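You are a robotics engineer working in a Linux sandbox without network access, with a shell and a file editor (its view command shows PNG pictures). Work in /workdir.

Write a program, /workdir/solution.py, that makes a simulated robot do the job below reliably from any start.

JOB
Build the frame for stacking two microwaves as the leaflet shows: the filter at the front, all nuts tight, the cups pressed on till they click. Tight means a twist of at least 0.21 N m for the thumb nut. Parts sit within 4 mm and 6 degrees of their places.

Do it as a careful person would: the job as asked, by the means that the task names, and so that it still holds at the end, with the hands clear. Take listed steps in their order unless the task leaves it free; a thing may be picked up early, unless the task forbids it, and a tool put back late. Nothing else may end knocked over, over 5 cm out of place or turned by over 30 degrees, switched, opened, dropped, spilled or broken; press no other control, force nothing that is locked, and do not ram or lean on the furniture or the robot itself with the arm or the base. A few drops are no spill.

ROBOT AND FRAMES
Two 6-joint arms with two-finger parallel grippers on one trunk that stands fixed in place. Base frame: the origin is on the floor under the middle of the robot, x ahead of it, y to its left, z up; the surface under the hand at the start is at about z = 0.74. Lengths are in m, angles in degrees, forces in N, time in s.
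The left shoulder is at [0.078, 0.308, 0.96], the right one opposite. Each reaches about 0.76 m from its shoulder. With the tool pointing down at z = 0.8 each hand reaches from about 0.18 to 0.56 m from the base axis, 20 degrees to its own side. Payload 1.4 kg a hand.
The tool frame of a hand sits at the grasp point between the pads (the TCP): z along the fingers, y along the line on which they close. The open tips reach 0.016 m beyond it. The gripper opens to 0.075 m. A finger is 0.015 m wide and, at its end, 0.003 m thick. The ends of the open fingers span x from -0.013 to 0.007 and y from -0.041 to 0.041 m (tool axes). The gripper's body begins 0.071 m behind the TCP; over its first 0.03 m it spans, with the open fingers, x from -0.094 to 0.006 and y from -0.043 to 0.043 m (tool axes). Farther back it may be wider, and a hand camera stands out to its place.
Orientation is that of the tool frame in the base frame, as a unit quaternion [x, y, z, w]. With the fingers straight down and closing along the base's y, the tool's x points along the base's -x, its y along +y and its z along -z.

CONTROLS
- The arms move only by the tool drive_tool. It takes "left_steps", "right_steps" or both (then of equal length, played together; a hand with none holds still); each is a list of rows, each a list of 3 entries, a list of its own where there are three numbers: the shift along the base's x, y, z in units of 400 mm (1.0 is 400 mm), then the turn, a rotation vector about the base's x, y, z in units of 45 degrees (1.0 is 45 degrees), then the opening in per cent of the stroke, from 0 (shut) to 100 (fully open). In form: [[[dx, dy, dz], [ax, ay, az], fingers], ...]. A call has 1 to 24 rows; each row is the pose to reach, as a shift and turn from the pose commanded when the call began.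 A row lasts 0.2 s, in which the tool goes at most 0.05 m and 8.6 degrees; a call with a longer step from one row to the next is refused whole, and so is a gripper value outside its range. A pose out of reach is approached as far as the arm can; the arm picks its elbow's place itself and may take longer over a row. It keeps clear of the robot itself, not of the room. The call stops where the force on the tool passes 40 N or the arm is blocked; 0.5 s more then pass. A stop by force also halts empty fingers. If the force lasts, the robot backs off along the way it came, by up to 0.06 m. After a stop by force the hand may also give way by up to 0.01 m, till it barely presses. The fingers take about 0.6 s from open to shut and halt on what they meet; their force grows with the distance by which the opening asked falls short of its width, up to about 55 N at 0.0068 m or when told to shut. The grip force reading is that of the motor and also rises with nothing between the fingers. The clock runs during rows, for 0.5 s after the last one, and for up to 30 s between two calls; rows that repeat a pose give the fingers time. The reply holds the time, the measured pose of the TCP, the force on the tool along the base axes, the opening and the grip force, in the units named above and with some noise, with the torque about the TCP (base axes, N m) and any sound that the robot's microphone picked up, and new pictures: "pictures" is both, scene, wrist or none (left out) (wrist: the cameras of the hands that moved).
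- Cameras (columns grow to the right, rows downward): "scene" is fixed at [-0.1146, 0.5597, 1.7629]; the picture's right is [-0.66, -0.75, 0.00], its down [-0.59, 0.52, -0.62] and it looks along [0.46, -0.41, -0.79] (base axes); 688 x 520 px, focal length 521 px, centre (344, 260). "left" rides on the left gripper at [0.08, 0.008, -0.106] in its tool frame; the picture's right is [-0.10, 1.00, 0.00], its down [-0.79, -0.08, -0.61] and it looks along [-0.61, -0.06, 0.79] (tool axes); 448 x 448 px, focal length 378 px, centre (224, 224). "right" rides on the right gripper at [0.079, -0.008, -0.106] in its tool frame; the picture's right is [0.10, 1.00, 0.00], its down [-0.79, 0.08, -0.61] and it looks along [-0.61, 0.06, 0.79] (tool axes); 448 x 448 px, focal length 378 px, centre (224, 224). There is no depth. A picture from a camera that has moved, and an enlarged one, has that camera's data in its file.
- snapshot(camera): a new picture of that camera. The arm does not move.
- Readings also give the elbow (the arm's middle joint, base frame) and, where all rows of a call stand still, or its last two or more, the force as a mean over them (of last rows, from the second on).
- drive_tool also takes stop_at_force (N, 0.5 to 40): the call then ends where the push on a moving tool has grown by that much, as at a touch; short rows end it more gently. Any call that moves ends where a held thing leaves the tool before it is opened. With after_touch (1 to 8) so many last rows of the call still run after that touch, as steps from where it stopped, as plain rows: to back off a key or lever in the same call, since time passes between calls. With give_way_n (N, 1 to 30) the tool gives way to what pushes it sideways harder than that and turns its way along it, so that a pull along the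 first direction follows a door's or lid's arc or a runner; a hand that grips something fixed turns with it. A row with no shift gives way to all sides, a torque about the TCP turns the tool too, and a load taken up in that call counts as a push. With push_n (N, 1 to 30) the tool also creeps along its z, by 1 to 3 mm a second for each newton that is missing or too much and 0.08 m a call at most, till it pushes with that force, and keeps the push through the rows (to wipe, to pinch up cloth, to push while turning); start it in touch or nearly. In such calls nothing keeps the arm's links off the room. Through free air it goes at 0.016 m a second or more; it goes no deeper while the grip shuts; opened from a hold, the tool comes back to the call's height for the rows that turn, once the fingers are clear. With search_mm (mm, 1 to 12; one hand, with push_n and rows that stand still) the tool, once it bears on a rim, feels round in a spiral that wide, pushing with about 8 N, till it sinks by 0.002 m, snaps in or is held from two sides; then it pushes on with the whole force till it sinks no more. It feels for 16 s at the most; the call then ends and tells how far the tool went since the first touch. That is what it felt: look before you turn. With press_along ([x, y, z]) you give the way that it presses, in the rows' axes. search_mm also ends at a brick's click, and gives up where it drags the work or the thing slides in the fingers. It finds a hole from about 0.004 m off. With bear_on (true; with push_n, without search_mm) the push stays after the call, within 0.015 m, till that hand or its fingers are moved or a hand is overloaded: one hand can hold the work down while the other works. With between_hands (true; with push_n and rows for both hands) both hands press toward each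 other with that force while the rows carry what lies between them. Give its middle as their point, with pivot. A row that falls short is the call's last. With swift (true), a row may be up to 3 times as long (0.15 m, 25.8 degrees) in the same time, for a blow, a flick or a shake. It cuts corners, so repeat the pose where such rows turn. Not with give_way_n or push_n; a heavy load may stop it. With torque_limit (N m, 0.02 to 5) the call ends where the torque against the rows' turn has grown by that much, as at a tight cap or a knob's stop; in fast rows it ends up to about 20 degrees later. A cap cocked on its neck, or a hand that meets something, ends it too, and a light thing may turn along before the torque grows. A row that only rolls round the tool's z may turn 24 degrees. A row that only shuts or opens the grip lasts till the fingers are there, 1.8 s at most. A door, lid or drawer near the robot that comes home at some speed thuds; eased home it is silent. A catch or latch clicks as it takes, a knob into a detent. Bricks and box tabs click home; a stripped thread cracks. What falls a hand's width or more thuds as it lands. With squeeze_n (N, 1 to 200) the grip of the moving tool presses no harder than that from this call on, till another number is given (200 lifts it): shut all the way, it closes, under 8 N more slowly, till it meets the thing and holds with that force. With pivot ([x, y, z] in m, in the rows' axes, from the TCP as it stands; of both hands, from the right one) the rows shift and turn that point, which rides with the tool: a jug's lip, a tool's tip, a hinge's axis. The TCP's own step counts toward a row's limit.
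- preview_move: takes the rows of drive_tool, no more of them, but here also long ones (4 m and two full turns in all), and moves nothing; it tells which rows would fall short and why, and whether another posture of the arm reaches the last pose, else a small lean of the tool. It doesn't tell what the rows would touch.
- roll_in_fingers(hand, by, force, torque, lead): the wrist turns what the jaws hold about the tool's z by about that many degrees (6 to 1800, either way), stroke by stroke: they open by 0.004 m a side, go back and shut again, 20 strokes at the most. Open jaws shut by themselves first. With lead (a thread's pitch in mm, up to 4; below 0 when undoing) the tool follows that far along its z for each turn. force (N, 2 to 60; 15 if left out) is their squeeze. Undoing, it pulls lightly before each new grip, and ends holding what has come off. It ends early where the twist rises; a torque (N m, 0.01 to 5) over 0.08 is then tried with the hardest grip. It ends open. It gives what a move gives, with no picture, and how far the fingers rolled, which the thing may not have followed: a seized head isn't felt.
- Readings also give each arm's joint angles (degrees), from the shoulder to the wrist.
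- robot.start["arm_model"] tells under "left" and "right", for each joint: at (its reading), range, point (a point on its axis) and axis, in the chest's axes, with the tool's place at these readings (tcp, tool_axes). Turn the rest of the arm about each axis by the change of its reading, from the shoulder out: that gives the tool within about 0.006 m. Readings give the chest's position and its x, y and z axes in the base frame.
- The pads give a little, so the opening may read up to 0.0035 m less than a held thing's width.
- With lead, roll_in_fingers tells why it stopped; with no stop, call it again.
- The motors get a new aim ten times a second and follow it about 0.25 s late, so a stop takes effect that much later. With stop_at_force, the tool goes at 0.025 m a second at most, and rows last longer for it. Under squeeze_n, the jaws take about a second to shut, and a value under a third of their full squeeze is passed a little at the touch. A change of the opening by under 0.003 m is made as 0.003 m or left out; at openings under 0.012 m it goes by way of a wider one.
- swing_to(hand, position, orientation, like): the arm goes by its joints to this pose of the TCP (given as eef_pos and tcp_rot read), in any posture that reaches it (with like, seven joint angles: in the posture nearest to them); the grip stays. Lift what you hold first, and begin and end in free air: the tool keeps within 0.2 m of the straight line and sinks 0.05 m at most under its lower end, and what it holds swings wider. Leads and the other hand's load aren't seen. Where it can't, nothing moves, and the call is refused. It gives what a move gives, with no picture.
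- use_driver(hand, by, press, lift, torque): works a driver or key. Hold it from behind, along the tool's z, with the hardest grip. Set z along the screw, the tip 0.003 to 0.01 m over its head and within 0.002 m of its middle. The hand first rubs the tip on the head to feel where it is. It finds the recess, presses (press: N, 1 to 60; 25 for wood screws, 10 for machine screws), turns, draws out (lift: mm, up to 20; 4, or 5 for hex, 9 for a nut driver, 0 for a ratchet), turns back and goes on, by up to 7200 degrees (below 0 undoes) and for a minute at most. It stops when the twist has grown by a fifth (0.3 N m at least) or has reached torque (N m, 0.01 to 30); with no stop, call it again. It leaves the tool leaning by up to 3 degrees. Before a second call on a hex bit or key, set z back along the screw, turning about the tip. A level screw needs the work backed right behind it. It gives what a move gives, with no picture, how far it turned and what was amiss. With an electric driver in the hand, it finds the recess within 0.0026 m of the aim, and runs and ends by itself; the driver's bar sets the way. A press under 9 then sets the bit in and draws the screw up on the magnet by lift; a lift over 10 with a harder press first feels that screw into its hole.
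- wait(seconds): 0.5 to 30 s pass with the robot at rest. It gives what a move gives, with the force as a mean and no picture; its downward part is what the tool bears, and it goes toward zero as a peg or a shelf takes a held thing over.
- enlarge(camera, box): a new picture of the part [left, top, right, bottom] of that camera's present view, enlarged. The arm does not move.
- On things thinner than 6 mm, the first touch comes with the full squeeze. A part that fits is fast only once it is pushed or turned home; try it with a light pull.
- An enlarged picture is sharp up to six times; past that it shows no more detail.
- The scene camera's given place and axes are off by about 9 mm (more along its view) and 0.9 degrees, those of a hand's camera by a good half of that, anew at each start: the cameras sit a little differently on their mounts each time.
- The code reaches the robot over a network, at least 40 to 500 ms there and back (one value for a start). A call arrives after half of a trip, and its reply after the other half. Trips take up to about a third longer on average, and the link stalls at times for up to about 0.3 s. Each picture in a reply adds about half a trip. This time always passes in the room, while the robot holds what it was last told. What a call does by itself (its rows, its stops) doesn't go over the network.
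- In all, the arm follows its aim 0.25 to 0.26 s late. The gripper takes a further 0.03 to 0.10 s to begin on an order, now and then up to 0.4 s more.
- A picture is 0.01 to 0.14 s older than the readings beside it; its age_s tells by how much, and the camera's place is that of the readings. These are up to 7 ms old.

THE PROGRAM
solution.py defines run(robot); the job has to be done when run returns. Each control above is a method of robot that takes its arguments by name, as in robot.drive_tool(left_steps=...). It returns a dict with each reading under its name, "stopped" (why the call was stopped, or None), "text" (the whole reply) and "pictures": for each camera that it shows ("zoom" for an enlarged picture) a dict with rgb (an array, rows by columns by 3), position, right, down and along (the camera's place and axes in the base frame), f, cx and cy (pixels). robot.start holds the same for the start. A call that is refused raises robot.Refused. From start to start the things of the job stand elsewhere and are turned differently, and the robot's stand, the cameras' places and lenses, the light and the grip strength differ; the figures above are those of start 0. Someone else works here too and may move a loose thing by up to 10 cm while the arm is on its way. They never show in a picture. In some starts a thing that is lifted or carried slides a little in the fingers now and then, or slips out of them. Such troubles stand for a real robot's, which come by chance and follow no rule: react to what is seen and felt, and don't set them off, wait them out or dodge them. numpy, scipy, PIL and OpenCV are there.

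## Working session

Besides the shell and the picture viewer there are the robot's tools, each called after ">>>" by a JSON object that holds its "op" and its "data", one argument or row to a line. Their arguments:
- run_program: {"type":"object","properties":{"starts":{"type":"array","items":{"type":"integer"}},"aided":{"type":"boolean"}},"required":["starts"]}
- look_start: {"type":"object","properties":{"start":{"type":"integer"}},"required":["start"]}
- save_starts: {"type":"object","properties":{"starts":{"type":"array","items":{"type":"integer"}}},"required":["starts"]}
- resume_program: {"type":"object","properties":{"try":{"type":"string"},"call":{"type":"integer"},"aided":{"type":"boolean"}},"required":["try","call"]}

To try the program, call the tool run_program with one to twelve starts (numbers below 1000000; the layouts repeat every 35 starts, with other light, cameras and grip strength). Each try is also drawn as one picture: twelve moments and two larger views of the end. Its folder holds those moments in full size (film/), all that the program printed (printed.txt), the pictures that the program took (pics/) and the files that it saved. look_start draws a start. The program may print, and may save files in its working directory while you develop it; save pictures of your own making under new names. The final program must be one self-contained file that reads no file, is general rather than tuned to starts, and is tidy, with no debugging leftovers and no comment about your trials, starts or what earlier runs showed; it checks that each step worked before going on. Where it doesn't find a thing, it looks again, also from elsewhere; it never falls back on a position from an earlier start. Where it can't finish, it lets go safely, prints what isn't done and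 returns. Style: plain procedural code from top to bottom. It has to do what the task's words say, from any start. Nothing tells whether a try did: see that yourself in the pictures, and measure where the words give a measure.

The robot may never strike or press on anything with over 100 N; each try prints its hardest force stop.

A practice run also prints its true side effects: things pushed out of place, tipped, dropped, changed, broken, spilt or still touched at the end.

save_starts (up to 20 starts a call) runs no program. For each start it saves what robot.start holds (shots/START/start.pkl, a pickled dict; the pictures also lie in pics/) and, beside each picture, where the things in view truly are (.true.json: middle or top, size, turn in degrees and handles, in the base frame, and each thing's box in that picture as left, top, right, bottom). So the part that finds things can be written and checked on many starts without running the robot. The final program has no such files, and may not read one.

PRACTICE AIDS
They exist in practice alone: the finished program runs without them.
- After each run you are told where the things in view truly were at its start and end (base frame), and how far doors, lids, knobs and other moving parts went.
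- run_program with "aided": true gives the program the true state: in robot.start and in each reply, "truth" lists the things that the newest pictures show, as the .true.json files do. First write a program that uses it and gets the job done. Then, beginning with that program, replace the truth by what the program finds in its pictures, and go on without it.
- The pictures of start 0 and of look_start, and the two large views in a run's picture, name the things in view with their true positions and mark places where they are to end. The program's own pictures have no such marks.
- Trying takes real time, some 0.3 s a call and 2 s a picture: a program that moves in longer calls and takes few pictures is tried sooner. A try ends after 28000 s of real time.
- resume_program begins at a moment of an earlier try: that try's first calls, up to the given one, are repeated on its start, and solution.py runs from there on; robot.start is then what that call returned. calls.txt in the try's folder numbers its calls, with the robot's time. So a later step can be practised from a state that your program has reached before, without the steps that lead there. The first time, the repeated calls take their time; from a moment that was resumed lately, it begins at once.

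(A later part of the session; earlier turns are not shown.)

```bash
cd /workdir && cat src/85_fitting.py
```

```text
# ---------------------------------------------------------------- fitting a part to its place

# For each kind: the points that must meet their counterparts, how deep they go in, and how near they must be.
FIT = {
    'pillar': ([(0, 0, -25)], 8, 0.8), 'rail': ([(-130, 0, -5), (130, 0, -5)], 30, 1.0),
    'short vent': ([(-115, 0, -24), (115, 0, -24)], 50, 1.1), 'long vent': ([(-215, 0, -24), (215, 0, -24)], 50, 1.1),
    'filter': ([(-215, 0, -24), (215, 0, -24)], 50, 1.1),
    'nut': ([(0, 0, -7)], 12.5, 0.6), 'cup': ([(0, 0, -9)], 6, 0.7), 'stop': ([(0, 0, -24.5)], 9, 0.6),
}
GROOVE = 50 * MM
SPIRAL = np.linspace(0.1, 1, 21)
SHUT_TIP = np.array([-MM, 0, FINGERTIP])


def on_plate(name):
    return inverse(where('plate')) @ where(name)


def twin_of(name, place):
    """The one of a place's equivalent poses that a part is nearest to."""
    own = on_plate(name)
    return min((place @ twin for twin in TWINS[BODY[name]['kind']]), key=lambda pose: angle_between(pose, own))


def key_points(name, place):
    """A part's key points in its own frame, whichever way round it goes to its place."""
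    return moved(inverse(twin_of(name, place)) @ place, np.array(FIT[BODY[name]['kind']][0]) * MM)


def offsets(name, place):
    """How far a part's key points are from their places, in the plate's axes."""
    points = key_points(name, place)
    return moved(on_plate(name), points) - moved(twin_of(name, place), points)


def is_seated(name, place):
    askew = 15 if BODY[name]['kind'] == 'nut' else 5.5
    return bool(np.abs(offsets(name, place)).max() < 3.5 * MM and angle_between(on_plate(name), twin_of(name, place)) < askew)


def rub(robot, hand, middle, point, radius, force):
    """Feels round a tool pose in a spiral and back to it, while a point of the tool bears down with a force."""
    tools = [shift(radius * t * math.cos(18 * t), radius * t * math.sin(18 * t)) @ middle for t in SPIRAL] + [middle]
    forces = [(-0.4 * math.sin(18 * t), 0.4 * math.cos(18 * t), -1) for t in SPIRAL] + [-UP]
    extras = [bearing(hand, point, force * np.array(way)) for way in forces]
    send(robot, hand, commands(hand, postures_for(hand, tools), 1.0, extras), 1)


def as_built(kind, place):
    """A place, but for a panel moved to where the grooves of its two pillars really are."""
    if kind not in PANELS:
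        return place
    grooves = []
    for end in moved(place, np.array(FIT[kind][0]) * MM):
        stud = shift(*np.sign(end[:2]) * (0.13, 0.23), 0.028)
        pillar = min((name for name in things() if BODY[name]['kind'] == 'pillar'),
                     key=lambda name: np.linalg.norm((on_plate(name) - stud)[:3, 3]))
        grooves.append(moved(inverse(place) @ on_plate(pillar) @ inverse(twin_of(pillar, stud)), (*end[:2], 0.053)))
    x, y, _ = grooves[1] - grooves[0]
    return place @ shift(*np.mean(grooves, axis=0)[:2]) @ turn(2, math.atan2(y, x) / DEG)


def heights(robot, hand, place):
    """How high the held part's key points are over their places; a long part is looked at by the other hand."""
    name = ARM[hand]['held']
    if BODY[name]['kind'] not in COLOUR:
        measure_held(robot, hand, snapshot(robot, OTHER[hand]))
    dbg_log('at', (offsets(name, place) / MM).round(1).tolist(), ARM[hand]['force'])  #dbg
    return offsets(name, place)[:, 2]


def held_points(hand, place):
    """The held part's key points in the tool's frame."""
    name = ARM[hand]['held']
    return moved(BODY[name]['pose'], key_points(name, place))


def bring_over(robot, hand, place, end):
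    """Brings the held part to a little above where it meets its place, and measures it there."""
    depth = FIT[BODY[ARM[hand]['held']]['kind']][1]
    send(robot, hand, commands(hand, postures_for(hand, line(where(hand), tool_for(hand, end, (depth + 20) * MM), 0.01) + [
        tool_for(hand, end, (depth + height) * MM) for height in (17, 14, 11)]), 1.0), 1)
    measure_held(robot, hand)
    heights(robot, hand, place)


def goes_in(robot, hand, place, which=slice(None), back=LIFT):
    """Whether some key points of the held part are well below where they meet their counterparts."""
    depth = FIT[BODY[ARM[hand]['held']]['kind']][1] * MM
    enough = min(4 * MM, depth / 2)
    level = heights(robot, hand, place)[which].max() - depth
    if -enough - MM / 2 < level < -1.5 * MM:
        sink(robot, hand, 4 * MM, back)
        level = heights(robot, hand, place)[which].max() - depth
    return level < -enough


def feel_in(robot, hand, place, end):
    """Lets the held part a few millimetres into its place, feeling round for it if need be; True if that worked."""
    name = ARM[hand]['held']
    _, depth, near = FIT[BODY[name]['kind']]
    bring_over(robot, hand, place, end)
    hover(robot, hand, tool_for(hand, end, (depth + 3) * MM), held_points(hand, place), near * MM)
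    sink(robot, hand, offsets(name, place)[:, 2].max() + (6 - depth) * MM)
    for radius in (2 * MM, 4 * MM):
        if goes_in(robot, hand, place):
            return True
        rub(robot, hand, tool_for(hand, end, depth * MM), held_points(hand, place).mean(axis=0), radius, 2.5)
    return goes_in(robot, hand, place)


def steer(robot, hand, place, aim, index, aside):
    """Turns only the wrist, whose joints stick least, till an end of a panel is so far aside of its groove or drops into it."""
    arm = ARM[hand]
    name, axes = arm['held'], (where('plate') @ place)[:3, :3]
    for _ in range(6):
        points = moved(where(name), key_points(name, place))
        off = (points - moved(where('plate') @ aim, key_points(name, place))) @ axes[:, 1]
        error = aside - off[index]
        dbg_log('   steer', (off / MM).round(1), (offsets(name, place)[:, 2] / MM).round(1))  #dbg
        if abs(error) < 0.6 * MM or offsets(name, place)[index, 2] < GROOVE - 2.5 * MM:
            return
        wanted = np.zeros((2, 3))
        wanted[:, 1] = np.clip(np.clip(off, -MM, MM) - off, -2 * MM, 2 * MM)
        wanted[index, 1] = math.copysign(np.clip(abs(error), 1.3 * MM, 2.5 * MM), error)
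        twists = joint_twists(hand, true_frames(hand, true_joints(hand))).T[3:] * DEG
        rates = np.hstack([(twists[:, :3] + np.cross(twists[:, 3:], point)) @ axes * (0.4, 1, 0.4) for point in points])
        step = np.r_[0, 0, 0, np.linalg.solve(rates @ rates.T + np.eye(3) * (0.5 * MM) ** 2, rates @ wanted.ravel())]
        send(robot, hand, [arm_frames(hand, np.clip(arm_joints(hand, arm['command']) + step, LOW, HIGH))[6]], 1)


def find_groove(robot, hand, place, aim, index, back):
    """Lets one end of a panel down into its groove, sliding it to and fro on the pillar if it misses; True if that worked."""
    name = ARM[hand]['held']
    if offsets(name, place)[index, 2] > GROOVE + 6 * MM:
        sink(robot, hand, offsets(name, place)[index, 2] - GROOVE - 4 * MM, back)
    steer(robot, hand, place, aim, index, 0.0)
    sink(robot, hand, max(0.0, offsets(name, place)[index, 2] - GROOVE + 6 * MM), back)
    for aside in (1.5, 2.5, 3.5, 4.5):
        if goes_in(robot, hand, place, index, back):
            return True
        point = key_points(name, place)[index]
        off = (moved(on_plate(name), point) - moved(aim, point)) @ place[:3, 1]
        steer(robot, hand, place, aim, index, -math.copysign(aside * MM, off))
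        sink(robot, hand, 1.5 * MM, back)
    return goes_in(robot, hand, place, index, back)


def watch(robot, hand, point):
    """Lets the other hand measure a held part near one of its points, and stay there."""
    name = ARM[hand]['held']
    view = look_from_shoulder(robot, OTHER[hand], moved(where(name), point * (0.8, 0, 0.8)), 0.27, name)
    if view:
        measure_held(robot, hand, view)


def second_opinion(robot, hand, place):
    """Whether the other hand sees a held small part in its place, in case the holder's posture is misjudged."""
    loosen(hand, np.diag(WANDER * 8) ** 2)
    watch(robot, hand, np.zeros(3))
    park(robot, OTHER[hand])
    return goes_in(robot, hand, place)


def far_end_first(hand, place):
    """The numbers of a held long part's ends, beginning with the one that is farther from the other hand's shoulder."""
    points = moved(where(hand), held_points(hand, place))
    return np.argsort(-np.linalg.norm(points - (0.06, 0.3 * SIDE[OTHER[hand]], 0.96), axis=1))


def wedge_depth(end):
    """How far a panel that leans as in this pose goes into its grooves before it wedges."""
    return 4 * MM + 1.3 * MM / max(math.acos(min(1.0, abs(end[2, 2]))), 1e-3)


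def thread_in(robot, hand, place, end):
    """Lets a panel into its grooves aslant: the far end short of its groove's bottom, then home, then the other end."""
    name = ARM[hand]['held']
    kind, points, deep = BODY[name]['kind'], key_points(name, place), min(12 * MM, wedge_depth(end))
    first, second = far_end_first(hand, place)
    watch(robot, hand, points[first])
    aim = as_built(kind, place) @ inverse(place) @ end
    low, high = moved(aim, points[[first, second]])
    toward = (low - high) / np.linalg.norm(low - high)
    rocking = np.cross(UP, toward) / np.linalg.norm(low - high)
    slanted = about(low, -2.2 * MM * toward, rocking * (deep + 5 * MM)) @ aim
    bring_over(robot, hand, place, slanted)
    hover(robot, hand, tool_for(hand, slanted, GROOVE + 6 * MM), [held_points(hand, place)[first]], 1.6 * MM, askew=0.7)
    if not find_groove(robot, hand, place, aim, first, LIFT):
        return False
    sink(robot, hand, max(0.0, offsets(name, place)[first, 2] - GROOVE + deep))
    watch(robot, hand, points[second])
    aim, axes = as_built(kind, place) @ inverse(place) @ end, where('plate')[:3, :3]
    for _ in range(4):
        short = (moved(aim, points[second]) - moved(on_plate(name), points[second])) @ toward
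        dbg_log('   short %.1f' % (short / MM))  #dbg
        if short > -0.3 * MM:
            sink(robot, hand, np.clip(short + MM, 1.5 * MM, 4 * MM), shift(*-RETREAT * axes @ toward))
    hinge = about(moved(where(name), points[first]), np.zeros(3), RETREAT * axes @ rocking)
    return find_groove(robot, hand, place, aim, second, hinge) and offsets(name, place)[first, 2] < GROOVE - 3 * MM


def settle(robot, hand, place, end):
    """Takes a part that has found its way in down to its seat, working it away from where it catches."""
    name, aside = ARM[hand]['held'], np.zeros(3)
    for radius in (1 * MM, 2 * MM, 3 * MM):
        if offsets(name, place)[:, 2].max() < 2.5 * MM:
            break
        aside = np.clip(aside - 2 * offsets(name, place).mean(axis=0) * (1, 1, 0), -2 * radius, 2 * radius)
        rub(robot, hand, tool_for(hand, shift(*aside) @ end, 0), held_points(hand, place).mean(axis=0), radius, 2.5)
        heights(robot, hand, place)


def find_again(view, name):
    """Measures a part that has been let go near its place; True if it is found."""
    register(view)
    shifts = [spread(0.1, 0.1, 0.1, 0.1, 0.1, 0.1), spread(2, 2, 8, 3, 2, 2)]
    return track(view, name, shifts + [spread(5, 6, 20, 8, 5, 3)] * (BODY[name]['kind'] not in COLOUR))


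def check_seat(robot, hand, name, place):
    """Whether a part is in its place, as a hand sees it from where it is or else from farther off; None if it is not found."""
    found = hand and find_again(snapshot(robot, hand), name)
    dbg_log('SEATED?', name, found, (offsets(name, place) / MM).round(1).tolist(), angle_between(on_plate(name), twin_of(name, place)))  #dbg
    if not (found and is_seated(name, place)):
        worst = key_points(name, place)[np.argmax(np.linalg.norm(offsets(name, place), axis=1))]
        view = look_near(robot, moved(where(name), worst * (0.6, 0, 0)), 0.28, 0, name)
        found = view and find_again(view, name)
        dbg_log('SEATED??', name, found, (offsets(name, place) / MM).round(1).tolist(), angle_between(on_plate(name), twin_of(name, place)))  #dbg
    return is_seated(name, place) if found else None


def accept(name, place, seated):
    """Counts a part as built in if it is seated, and else as loose."""
    if not seated:
        attach(name, None)
        raise Setback('a %s does not sit in its place' % BODY[name]['kind'])
    assume(name, 'plate', twin_of(name, place), spread(1, 1, 0.3, 1, 0.3, 3))


def fit_small(robot, hand, place, end):
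    name = ARM[hand]['held']
    kind = BODY[name]['kind']
    move(robot, hand, tool_for(hand, end, RISE[kind]))
    measure_held(robot, hand)
    if not any(feel_in(robot, hand, place, end) or second_opinion(robot, hand, place) for _ in range(3)):
        withdraw(robot, hand, RISE[kind])
        raise Setback('a %s does not go in' % kind)
    sink(robot, hand, offsets(name, place)[0, 2] + 3 * MM)
    settle(robot, hand, place, end)
    release(robot, hand, 'plate')
    accept(name, place, check_seat(robot, hand, name, place))
    return name


def pressing_pose(hand, name, spot):
    """The tool pose in which the shut fingertips bear best from above on a spot of a part."""
    point = shift(*moved(where(name), spot))
    choices = [(0.0, point @ pointing(yaw, tilt)) for yaw in range(-90, 91, 15) for tilt in range(-20, 56, 5)]
    pose = best_pose(hand, choices, shift(*-SHUT_TIP) @ shift(z=-5 * MM), 0.0, bundle(fixtures(hand, [name], 0.0)), 0.03)[1]
    if pose is None:
        raise Setback('a %s is out of reach' % BODY[name]['kind'])
    return pose @ shift(*-SHUT_TIP)


def touch(robot, hand, name, spot):
    """Sets the shut fingertips down on a spot of a part; gives the tool's pose there."""
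    set_grip(robot, hand, 0, 1, squeeze_n=30)
    if ARM[hand]['opening'] > 1.5 * MM:
        set_grip(robot, hand, ARM[hand]['opening'] + 0.012, 1)
        raise Setback('the fingers are not clear')
    move(robot, hand, shift(z=0.035) @ pressing_pose(hand, name, spot))
    register(snapshot(robot, hand))
    tool = pressing_pose(hand, name, spot)
    glide(robot, hand, shift(z=0.012) @ tool, 0.006)
    hover(robot, hand, shift(z=0.01) @ tool, [SHUT_TIP], 2 * MM, 3)
    sink(robot, hand, miss(hand, tool, SHUT_TIP)[2] + 4 * MM)
    return tool


def tamp(robot, name, place):
    """Presses down the higher end of a panel that is stuck aslant in its grooves; True if it is then seated."""
    end = key_points(name, place)[np.argmax(offsets(name, place)[:, 2])]
    spot = end * (0.75, 0, -1)
    hand = 'left' if moved(where(name), spot)[1] > 0 else 'right'
    park(robot, OTHER[hand])
    touch(robot, hand, name, spot)
    for force in (3, 5, 5, 7, 7, 9):
        press(robot, hand, SHUT_TIP, -force * UP)
        if moved(inverse(where('plate')) @ where(hand), SHUT_TIP)[2] < 0.054:
            break
    relax(robot, hand)
    withdraw(robot, hand, 0.06)
    put_body(name, BODY[name]['kind'], 'plate', twin_of(name, place), spread(1.2, 0.7, 1, 0.7, 0.2, 0.2))
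    return check_seat(robot, None, name, place)


def lower_long(robot, hand, place, end):
    """Lowers a long part that has found its way in as far as its lean and the hand's room allow."""
    name = ARM[hand]['held']
    depth = FIT[BODY[name]['kind']][1] * MM
    scene, balls = bundle(fixtures(hand, floor=0.0)), tool_balls(ARM[hand]['opening'] + 0.012)
    height = max(0.0, depth - wedge_depth(end) - 3 * MM)
    while height < depth - 12 * MM and clearance(hand, postures_for(hand, [tool_for(hand, end, height)])[0], scene, balls) < 4 * MM:
        height += 4 * MM
    sink(robot, hand, offsets(name, place)[:, 2].mean() - height + 3 * MM)
    heights(robot, hand, place)
    if not height:
        settle(robot, hand, place, end)


def straighten(robot, hand, place):
    """Stands a panel that has turned in the fingers on the plate beside its place, so that it turns back."""
    arm = ARM[hand]
    name, planned = arm['held'], arm['planned']
    inward = -0.05 * place[:3, 3] * (1, 1, 0) / np.linalg.norm(place[:2, 3])
    spot = shift(*inward) @ shift(-0.015 * (BODY[name]['kind'] == 'short vent')) @ place
    end = best_pose(hand, goal_choices(name, spot), inverse(planned), 0.01, bundle(fixtures(hand, floor=0.0)), 0.1, slack=1.0)[1]
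    if end is None:
        raise Setback('a %s cannot be straightened' % BODY[name]['kind'])
    tool = end @ inverse(planned)
    droop = where('plate')[2, 3] + 3 * MM - moved(tool @ BODY[name]['pose'], SHAPE[BODY[name]['kind']]['corners'])[:, 2].min()
    move(robot, hand, shift(z=droop + 0.06) @ tool)
    glide(robot, hand, shift(z=max(droop, 0.0) + 0.01) @ tool, 0.008)
    glide(robot, hand, shift(z=-0.012) @ tool, 0.003)
    put_body(name, BODY[name]['kind'], hand, planned, in_tool_axes(planned, spread(5, 0.5, 4, 1, 4, 0.5)))
    withdraw(robot, hand, 0.08)
    measure_held(robot, hand)


def fit_long(robot, hand, place, end):
    name = ARM[hand]['held']
    kind = BODY[name]['kind']
    move(robot, hand, tool_for(hand, end, RISE[kind]))
    measure_held(robot, hand)
    for index in far_end_first(hand, place)[kind in PANELS:]:
        watch(robot, hand, key_points(name, place)[index])
    if not (thread_in if kind in PANELS else feel_in)(robot, hand, place, end):
        withdraw(robot, hand, RISE[kind] - offsets(name, place)[:, 2].min())
        raise Setback('a %s does not go in' % kind)
    lower_long(robot, hand, place, end)
    release(robot, hand, 'plate')
    put_body(name, kind, 'plate', twin_of(name, place), spread(1.2, 0.7, 1, 0.7, 0.2, 0.2))
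    for pillar in things():
        if BODY[pillar]['kind'] == 'pillar':
            loosen(pillar, spread(0.4, 0.4, 0, 0, 0, 1))
    seated = check_seat(robot, OTHER[hand], name, place)
    for _ in range(2):
        if seated is False and kind in PANELS and (np.abs(offsets(name, place)) < (0.005, 0.005, 0.045)).all():
            seated = tamp(robot, name, place)
    accept(name, place, seated)
    return name


def all_known(kind):
    return sum(BODY[name]['kind'] == kind for name in things()) >= sum(step[0] == kind for step in STEPS)


def find(robot, kind, place):
    """The loose part of a kind that is nearest to a place; looks for those that are missing."""
    point = (where('plate') @ place)[:3, 3]
    if kind not in COLOUR:
        return find_long(robot, kind, place)
    if kind in MISSED:
        spot = (*MISSED.pop(kind)[:2, 3], TABLE + 0.02)
        for distance, more_yaw in ((0.3, 0), (0.4, 50), (0.4, -50)):
            view = not all_known(kind) and look_near(robot, spot, distance, more_yaw)
            if view:
                register(view)
                review(view)
    for scatter in (0.03, 0.06):
        if not nearest(kind, point, math.inf if all_known(kind) else 0.9):
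            for hand in sorted(SIDE, key=lambda hand: -SIDE[hand] * place[1, 3]):
                if any(all_known(kind) or nearest(kind, point, 0.9) for _ in views_of_table(robot, hand, scatter)):
                    break
    name = nearest(kind, point)
    if not name:
        raise Setback('no %s is to be found' % kind)
    return name


def find_long(robot, kind, place):
    usual = where('plate') @ place @ shift(y=-0.1 * np.sign((inverse(place)[:3, 3])[1]))
    name = None if kind in MISSED else nearest(kind, usual[:3, 3], 0.6)
    near = MISSED.pop(kind, usual)
    for attempt in range(3):
        name = name or search_long(robot, kind, near if attempt < 2 else usual, (0.2, 0.15, 40))
        if name and look_over(robot, name):
            return name
        if name:
            near = where(name)
            forget(name)
        name = None
    raise Setback('no %s is to be found' % kind)
```

>>> {"op": "run_program", "data": {
  "starts": [35,37,38,39,40,41,44,43],
  "aided": true
}}

```text
start 35: the program ran to its end; ended at 841 s after 456 calls; force stops 0; side effects: none; picture: runs/048_start35/film.png
truly, at the start (base frame, m): stacking plate middle [0.495, 0.011, 0.781], turned -89.0 degrees; air filter middle [0.263, 0.022, 0.772], turned -94.0 degrees; short vent panel middle [0.488, 0.4, 0.772], turned 0.0 degrees; top rail middle [0.496, 0.325, 0.768], turned -90.0 degrees; rear stop middle [0.444, 0.513, 0.772], turned -13.0 degrees; corner pillar middle [0.484, 0.642, 0.765], turned 26.0 degrees; corner pillar middle [0.642, 0.498, 0.765], turned -77.0 degrees; long vent panel middle [0.706, -0.014, 0.772], turned -93.0 degrees; short vent panel middle [0.506, -0.382, 0.772], turned -2.0 degrees; top rail middle [0.518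, -0.307, 0.768], turned -92.0 degrees; rear stop middle [0.259, -0.616, 0.764], turned -58.0 degrees; corner pillar middle [0.284, -0.382, 0.765], turned 95.0 degrees; corner pillar middle [0.461, -0.655, 0.765], turned 165.0 degrees; thumb nut middle [0.318, 0.565, 0.755], turned -48.0 degrees; foot cup middle [0.502, 0.556, 0.757], turned -90.0 degrees; thumb nut middle [0.394, 0.55, 0.755], turned 10.0 degrees
truly, at the end (base frame, m): stacking plate middle [0.495, 0.011, 0.781], turned -89.0 degrees; air filter middle [0.365, 0.006, 0.768], turned -89.0 degrees; top rail middle [0.502, 0.242, 0.802], turned -89.0 degrees; rear stop middle [0.444, 0.513, 0.772], turned -13.0 degrees; corner pillar middle [0.36, 0.238, 0.769], turned 2.0 degrees; corner pillar middle [0.62, 0.244, 0.769], turned -88.0 degrees; long vent panel middle [0.625, 0.013, 0.768], turned -89.0 degrees; short vent panel middle [0.502, -0.219, 0.768], turned 1.0 degrees; top rail middle [0.514, -0.219, 0.802], turned -88.0 degrees; rear stop middle [0.259, -0.616, 0.764], turned -58.0 degrees; corner pillar middle [0.631, -0.216, 0.769], turned 180.0 degrees; corner pillar middle [0.371, -0.223, 0.769], turned -177.0 degrees; thumb nut middle [0.318, 0.565, 0.755], turned -48.0 degrees; foot cup middle [0.502, 0.556, 0.757], turned -90.0 degrees; thumb nut middle [0.394, 0.55, 0.755], turned 10.0 degrees; foot cup middle [0.502, 0.486, 0.757], turned -90.0 degrees

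start 37: the program ran to its end; ended at 907 s after 523 calls; force stops 0; side effects: none; picture: runs/048_start37/film.png
truly, at the start (base frame, m): stacking plate middle [0.449, -0.008, 0.781], turned -90.0 degrees; air filter middle [0.212, -0.106, 0.772], turned -91.0 degrees; short vent panel middle [0.395, 0.383, 0.772], turned 3.0 degrees; top rail middle [0.408, 0.308, 0.768], turned -87.0 degrees; rear stop middle [0.695, 0.276, 0.764], turned -124.0 degrees; corner pillar middle [0.24, 0.462, 0.765], turned -68.0 degrees; corner pillar middle [0.35, 0.683, 0.765], turned -157.0 degrees; long vent panel middle [0.666, 0.004, 0.772], turned -80.0 degrees; short vent panel middle [0.487, -0.41, 0.772], turned -2.0 degrees; top rail middle [0.498, -0.335, 0.768], turned -92.0 degrees; rear stop middle [0.597, -0.553, 0.764], turned -91.0 degrees; corner pillar middle [0.275, -0.642, 0.765], turned -1.0 degrees; corner pillar middle [0.686, -0.455, 0.765], turned 177.0 degrees; thumb nut middle [0.362, 0.559, 0.755], turned -99.0 degrees; foot cup middle [0.501, 0.544, 0.757], turned -92.0 degrees; thumb nut middle [0.411, 0.545, 0.755], turned -92.0 degrees
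truly, at the end (base frame, m): stacking plate middle [0.449, -0.008, 0.781], turned -90.0 degrees; air filter middle [0.318, -0.009, 0.768], turned -90.0 degrees; short vent panel middle [0.45, 0.222, 0.768], turned 0.0 degrees; top rail middle [0.462, 0.222, 0.802], turned -90.0 degrees; rear stop middle [0.695, 0.276, 0.764], turned -124.0 degrees; corner pillar middle [0.579, 0.223, 0.769], turned -180.0 degrees; long vent panel middle [0.579, -0.006, 0.768], turned -90.0 degrees; short vent panel middle [0.45, -0.238, 0.768], turned 0.0 degrees; top rail middle [0.462, -0.237, 0.802], turned -90.0 degrees; rear stop middle [0.597, -0.553, 0.764], turned -91.0 degrees; corner pillar middle [0.319, -0.238, 0.769], turned 1.0 degrees; corner pillar middle [0.579, -0.238, 0.769], turned -179.0 degrees; thumb nut middle [0.362, 0.559, 0.755], turned -99.0 degrees; foot cup middle [0.501, 0.544, 0.757], turned -92.0 degrees; thumb nut middle [0.411, 0.545, 0.755], turned -92.0 degrees; foot cup middle [0.498, 0.474, 0.757], turned -92.0 degrees

start 38: the program ran to its end; ended at 1049 s after 548 calls; force stops 0; side effects: none; picture: runs/048_start38/film.png
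truly, at the start (base frame, m): stacking plate middle [0.45, 0.118, 0.781], turned -91.0 degrees; air filter middle [0.217, 0.097, 0.772], turned -94.0 degrees; short vent panel middle [0.439, 0.502, 0.772], turned -1.0 degrees; top rail middle [0.446, 0.427, 0.768], turned -91.0 degrees; rear stop middle [0.534, 0.652, 0.772], turned -46.0 degrees; corner pillar middle [0.233, 0.554, 0.765], turned -104.0 degrees; corner pillar middle [0.331, 0.759, 0.765], turned -15.0 degrees; long vent panel middle [0.67, 0.14, 0.772], turned -89.0 degrees; short vent panel middle [0.465, -0.281, 0.772], turned -3.0 degrees; top rail middle [0.477, -0.207, 0.768], turned -93.0 degrees; rear stop middle [0.313, -0.279, 0.747], turned 168.0 degrees; corner pillar middle [0.359, -0.519, 0.765], turned 147.0 degrees; corner pillar middle [0.748, -0.264, 0.765], turned 10.0 degrees; thumb nut middle [0.311, 0.645, 0.755], turned -91.0 degrees; foot cup middle [0.446, 0.658, 0.757], turned -127.0 degrees; thumb nut middle [0.376, 0.643, 0.755], turned -91.0 degrees
truly, at the end (base frame, m): stacking plate middle [0.45, 0.118, 0.781], turned -91.0 degrees; air filter middle [0.321, 0.121, 0.768], turned -91.0 degrees; top rail middle [0.467, 0.349, 0.802], turned -91.0 degrees; rear stop middle [0.534, 0.652, 0.772], turned -46.0 degrees; corner pillar middle [0.583, 0.346, 0.769], turned -90.0 degrees; long vent panel middle [0.581, 0.117, 0.768], turned -91.0 degrees; short vent panel middle [0.447, -0.113, 0.768], turned -1.0 degrees; top rail middle [0.462, -0.113, 0.802], turned -91.0 degrees; rear stop middle [0.428, -0.012, 0.751], turned -60.0 degrees; corner pillar middle [0.318, -0.111, 0.769], turned 179.0 degrees; corner pillar middle [0.578, -0.113, 0.769], turned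 0.0 degrees; thumb nut middle [0.311, 0.645, 0.755], turned -91.0 degrees; foot cup middle [0.446, 0.658, 0.757], turned -127.0 degrees; thumb nut middle [0.376, 0.643, 0.755], turned -91.0 degrees; foot cup middle [0.464, 0.575, 0.757], turned -91.0 degrees; thumb nut middle [0.227, -0.474, 0.747], turned 176.0 degrees

start 39: the program ran to its end; ended at 815 s after 433 calls; force stops 0; side effects: none; picture: runs/048_start39/film.png
truly, at the start (base frame, m): stacking plate middle [0.425, -0.01, 0.781], turned -89.0 degrees; air filter middle [0.223, -0.045, 0.772], turned -92.0 degrees; short vent panel middle [0.442, 0.386, 0.772], turned -2.0 degrees; top rail middle [0.448, 0.31, 0.768], turned -92.0 degrees; rear stop middle [0.585, 0.562, 0.764], turned 7.0 degrees; corner pillar middle [0.612, 0.463, 0.765], turned 73.0 degrees; corner pillar middle [0.354, 0.623, 0.765], turned -34.0 degrees; long vent panel middle [0.67, -0.067, 0.772], turned -85.0 degrees; short vent panel middle [0.33, -0.41, 0.772], turned -2.0 degrees; top rail middle [0.341, -0.336, 0.768], turned -92.0 degrees; rear stop middle [0.626, -0.424, 0.764], turned 81.0 degrees; corner pillar middle [0.652, -0.507, 0.765], turned 153.0 degrees; corner pillar middle [0.625, -0.607, 0.765], turned 95.0 degrees; thumb nut middle [0.238, 0.51, 0.747], turned 91.0 degrees; foot cup middle [0.453, 0.54, 0.757], turned -90.0 degrees; thumb nut middle [0.349, 0.544, 0.756], turned -26.0 degrees
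truly, at the end (base frame, m): stacking plate middle [0.425, -0.01, 0.781], turned -89.0 degrees; air filter middle [0.295, -0.013, 0.768], turned -89.0 degrees; top rail middle [0.434, 0.22, 0.802], turned -89.0 degrees; rear stop middle [0.585, 0.562, 0.764], turned 7.0 degrees; long vent panel middle [0.555, -0.007, 0.768], turned -89.0 degrees; short vent panel middle [0.429, -0.24, 0.768], turned 1.0 degrees; top rail middle [0.444, -0.24, 0.802], turned -89.0 degrees; rear stop middle [0.626, -0.424, 0.764], turned 81.0 degrees; corner pillar middle [0.56, -0.237, 0.769], turned -179.0 degrees; corner pillar middle [0.299, -0.243, 0.769], turned -178.0 degrees; thumb nut middle [0.238, 0.51, 0.747], turned 91.0 degrees; foot cup middle [0.453, 0.54, 0.757], turned -90.0 degrees; thumb nut middle [0.349, 0.544, 0.756], turned -26.0 degrees; foot cup middle [0.453, 0.47, 0.757], turned -90.0 degrees; thumb nut middle [0.282, -0.555, 0.755], turned 136.0 degrees; foot cup middle [0.471, -0.483, 0.757], turned -162.0 degrees

start 40: the program ran to its end; ended at 991 s after 478 calls; force stops 0; side effects: none; picture: runs/048_start40/film.png
truly, at the start (base frame, m): stacking plate middle [0.45, 0.092, 0.781], turned -89.0 degrees; air filter middle [0.223, 0.111, 0.772], turned -95.0 degrees; short vent panel middle [0.439, 0.489, 0.772], turned -1.0 degrees; top rail middle [0.446, 0.414, 0.768], turned -91.0 degrees; rear stop middle [0.711, 0.353, 0.764], turned 147.0 degrees; corner pillar middle [0.367, 0.733, 0.765], turned 146.0 degrees; corner pillar middle [0.269, 0.526, 0.769], turned 2.0 degrees; long vent panel middle [0.68, 0.055, 0.772], turned -83.0 degrees; short vent panel middle [0.415, -0.297, 0.772], turned -2.0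 degrees; top rail middle [0.425, -0.223, 0.768], turned -92.0 degrees; rear stop middle [0.674, -0.339, 0.764], turned 173.0 degrees; corner pillar middle [0.42, -0.521, 0.765], turned -150.0 degrees; corner pillar middle [0.354, -0.538, 0.765], turned -6.0 degrees; thumb nut middle [0.237, 0.643, 0.747], turned 21.0 degrees; foot cup middle [0.468, 0.653, 0.757], turned 99.0 degrees; thumb nut middle [0.363, 0.637, 0.755], turned -90.0 degrees
truly, at the end (base frame, m): stacking plate middle [0.45, 0.092, 0.781], turned -89.0 degrees; air filter middle [0.319, 0.09, 0.768], turned -89.0 degrees; short vent panel middle [0.448, 0.321, 0.768], turned 1.0 degrees; top rail middle [0.46, 0.322, 0.802], turned -89.0 degrees; corner pillar middle [0.316, 0.32, 0.769], turned -180.0 degrees; corner pillar middle [0.577, 0.323, 0.769], turned 1.0 degrees; long vent panel middle [0.58, 0.094, 0.768], turned -89.0 degrees; short vent panel middle [0.451, -0.139, 0.768], turned 0.0 degrees; top rail middle [0.467, -0.138, 0.802], turned -89.0 degrees; rear stop middle [0.48, 0.016, 0.768], turned -89.0 degrees; corner pillar middle [0.583, -0.137, 0.769], turned -179.0 degrees; corner pillar middle [0.322, -0.14, 0.769], turned 1.0 degrees; thumb nut middle [0.237, 0.643, 0.747], turned 21.0 degrees; foot cup middle [0.468, 0.653, 0.757], turned 99.0 degrees; thumb nut middle [0.363, 0.637, 0.755], turned -90.0 degrees; foot cup middle [0.453, 0.57, 0.757], turned -90.0 degrees

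start 41: the program ran to its end; ended at 1157 s after 531 calls; force stops 0; side effects: none; picture: runs/048_start41/film.png
truly, at the start (base frame, m): stacking plate middle [0.412, 0.018, 0.781], turned -90.0 degrees; air filter middle [0.182, 0.015, 0.772], turned -88.0 degrees; short vent panel middle [0.309, 0.407, 0.772], turned 0.0 degrees; top rail middle [0.318, 0.332, 0.768], turned -90.0 degrees; rear stop middle [0.558, 0.532, 0.764], turned -140.0 degrees; corner pillar middle [0.443, 0.623, 0.765], turned 86.0 degrees; corner pillar middle [0.254, 0.466, 0.773], turned 6.0 degrees; long vent panel middle [0.625, 0.003, 0.772], turned -92.0 degrees; short vent panel middle [0.456, -0.383, 0.772], turned 7.0 degrees; top rail middle [0.455, -0.308, 0.768], turned -83.0 degrees; rear stop middle [0.412, -0.644, 0.764], turned 49.0 degrees; corner pillar middle [0.183, -0.346, 0.765], turned -152.0 degrees; corner pillar middle [0.578, -0.454, 0.765], turned -104.0 degrees; foot cup middle [0.403, 0.54, 0.757], turned -90.0 degrees; thumb nut middle [0.313, 0.537, 0.755], turned -90.0 degrees; foot cup middle [0.403, 0.47, 0.757], turned -90.0 degrees
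truly, at the end (base frame, m): stacking plate middle [0.412, 0.018, 0.781], turned -90.0 degrees; air filter middle [0.225, 0.029, 0.749], turned -80.0 degrees; short vent panel middle [0.414, 0.248, 0.768], turned 0.0 degrees; top rail middle [0.318, 0.332, 0.768], turned -90.0 degrees; rear stop middle [0.558, 0.532, 0.764], turned -140.0 degrees; corner pillar middle [0.283, 0.248, 0.769], turned 91.0 degrees; corner pillar middle [0.543, 0.248, 0.769], turned 90.0 degrees; long vent panel middle [0.543, 0.019, 0.768], turned -90.0 degrees; short vent panel middle [0.412, -0.212, 0.768], turned 0.0 degrees; top rail middle [0.455, -0.308, 0.768], turned -83.0 degrees; rear stop middle [0.412, -0.644, 0.764], turned 49.0 degrees; corner pillar middle [0.282, -0.212, 0.769], turned 179.0 degrees; foot cup middle [0.403, 0.54, 0.757], turned -90.0 degrees; thumb nut middle [0.313, 0.537, 0.755], turned -90.0 degrees; foot cup middle [0.403, 0.47, 0.757], turned -90.0 degrees; thumb nut middle [0.231, -0.53, 0.756], turned 56.0 degrees

start 44: the program ran to its end; ended at 321 s after 155 calls; force stops 0; side effects: none; picture: runs/048_start44/film.png
truly, at the start (base frame, m): stacking plate middle [0.45, 0.002, 0.781], turned -93.0 degrees; air filter middle [0.228, -0.063, 0.772], turned -82.0 degrees; short vent panel middle [0.448, 0.393, 0.772], turned 0.0 degrees; top rail middle [0.456, 0.318, 0.768], turned -90.0 degrees; rear stop middle [0.457, 0.606, 0.764], turned 74.0 degrees; corner pillar middle [0.23, 0.399, 0.765], turned 134.0 degrees; corner pillar middle [0.267, 0.47, 0.765], turned 5.0 degrees; long vent panel middle [0.668, -0.047, 0.772], turned -84.0 degrees; short vent panel middle [0.387, -0.403, 0.772], turned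 -3.0 degrees; top rail middle [0.399, -0.329, 0.768], turned -93.0 degrees; rear stop middle [0.306, -0.65, 0.764], turned -40.0 degrees; corner pillar middle [0.219, -0.651, 0.765], turned 154.0 degrees; corner pillar middle [0.702, -0.513, 0.765], turned 128.0 degrees; thumb nut middle [0.348, 0.517, 0.755], turned -90.0 degrees; foot cup middle [0.51, 0.512, 0.757], turned -42.0 degrees; thumb nut middle [0.413, 0.517, 0.755], turned -90.0 degrees
truly, at the end (base frame, m): stacking plate middle [0.45, 0.002, 0.781], turned -93.0 degrees; air filter middle [0.228, -0.063, 0.772], turned -82.0 degrees; short vent panel middle [0.448, 0.393, 0.772], turned 0.0 degrees; top rail middle [0.456, 0.318, 0.768], turned -90.0 degrees; rear stop middle [0.457, 0.606, 0.764], turned 74.0 degrees; corner pillar middle [0.591, 0.225, 0.769], turned -93.0 degrees; corner pillar middle [0.332, 0.238, 0.769], turned -3.0 degrees; long vent panel middle [0.668, -0.047, 0.772], turned -84.0 degrees; short vent panel middle [0.387, -0.403, 0.772], turned -3.0 degrees; top rail middle [0.399, -0.329, 0.768], turned -93.0 degrees; rear stop middle [0.306, -0.65, 0.764], turned -40.0 degrees; corner pillar middle [0.219, -0.651, 0.765], turned 154.0 degrees; corner pillar middle [0.702, -0.513, 0.765], turned 128.0 degrees; thumb nut middle [0.348, 0.517, 0.755], turned -90.0 degrees; foot cup middle [0.51, 0.512, 0.757], turned -42.0 degrees; thumb nut middle [0.413, 0.517, 0.755], turned -90.0 degrees

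start 43: the program ran to its end; ended at 1185 s after 741 calls; force stops 0; side effects: none; picture: runs/048_start43/film.png
truly, at the start (base frame, m): stacking plate middle [0.477, 0.05, 0.781], turned -89.0 degrees; air filter middle [0.272, -0.027, 0.772], turned -87.0 degrees; short vent panel middle [0.525, 0.439, 0.772], turned 0.0 degrees; top rail middle [0.534, 0.364, 0.768], turned -90.0 degrees; rear stop middle [0.709, 0.533, 0.764], turned -145.0 degrees; corner pillar middle [0.315, 0.603, 0.773], turned 104.0 degrees; corner pillar middle [0.324, 0.459, 0.765], turned -28.0 degrees; long vent panel middle [0.713, 0.064, 0.772], turned -89.0 degrees; short vent panel middle [0.609, -0.339, 0.772], turned -1.0 degrees; top rail middle [0.618, -0.264, 0.768], turned -91.0 degrees; rear stop middle [0.521, -0.534, 0.764], turned 1.0 degrees; corner pillar middle [0.685, -0.465, 0.765], turned 71.0 degrees; corner pillar middle [0.353, -0.548, 0.765], turned -164.0 degrees; thumb nut middle [0.364, 0.67, 0.755], turned -6.0 degrees; foot cup middle [0.506, 0.621, 0.757], turned -102.0 degrees; thumb nut middle [0.43, 0.64, 0.756], turned -134.0 degrees
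truly, at the end (base frame, m): stacking plate middle [0.477, 0.05, 0.781], turned -89.0 degrees; air filter middle [0.346, 0.047, 0.768], turned -89.0 degrees; short vent panel middle [0.474, 0.281, 0.768], turned 1.0 degrees; top rail middle [0.488, 0.281, 0.802], turned -89.0 degrees; rear stop middle [0.709, 0.533, 0.764], turned -145.0 degrees; corner pillar middle [0.344, 0.279, 0.769], turned 91.0 degrees; corner pillar middle [0.604, 0.282, 0.769], turned 1.0 degrees; long vent panel middle [0.607, 0.053, 0.768], turned -89.0 degrees; short vent panel middle [0.479, -0.179, 0.768], turned 1.0 degrees; top rail middle [0.493, -0.179, 0.802], turned -89.0 degrees; rear stop middle [0.521, -0.534, 0.764], turned 1.0 degrees; corner pillar middle [0.61, -0.178, 0.769], turned 90.0 degrees; corner pillar middle [0.35, -0.182, 0.769], turned -178.0 degrees; thumb nut middle [0.364, 0.67, 0.755], turned -6.0 degrees; foot cup middle [0.506, 0.621, 0.757], turned -102.0 degrees; thumb nut middle [0.43, 0.64, 0.756], turned -134.0 degrees
```

```bash
cd /workdir && python3 dev/sum.py 048 2>&1 | cut -c1-220 | head -120
```

```text
048_start35 | 11 nut@454 833s r953 | 454 FAILED T; RuntimeError: enough ...2
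048_start37 | 11 nut@521 900s r1109 | 104 R:7 (left): held thing left tool; 104 pillar slipped out of fingers; 347 short vent does not go in; 521 FAILED T; RuntimeError: enough ...5
048_start38 | 11 nut@546 1042s r1243 | 81 stop is out of reach x2; 444 no rail is to be found x3; 546 FAILED T; RuntimeError: enough ...4
048_start39 | 11 nut@431 808s r944 | 431 FAILED T; RuntimeError: enough ...2
048_start40 | 11 nut@476 983s r1108 | 82 stop is not between fingers; 357 R:"left out of reach, approached; 476 FAILED T; RuntimeError: enough ...4
048_start41 | 8 filter@421 896s r924 | 119 pillar is not where it was; 212 no pillar is to be found; 225 R:7 (right): held thing left too; 225 pillar slipped out of fingers; 492 filter does not sit in its place; 520 filt
048_start43 | 11 nut@739 1178s r1511 | 257 long vent does not go in x4; 632 filter does not go in; 739 FAILED T; RuntimeError: enough ...4
048_start44 | 3 pillar@131 268s r254 | 134 pillar is not where it was x6; 154 FAILED T; RuntimeError: too many setbacks ...3
```

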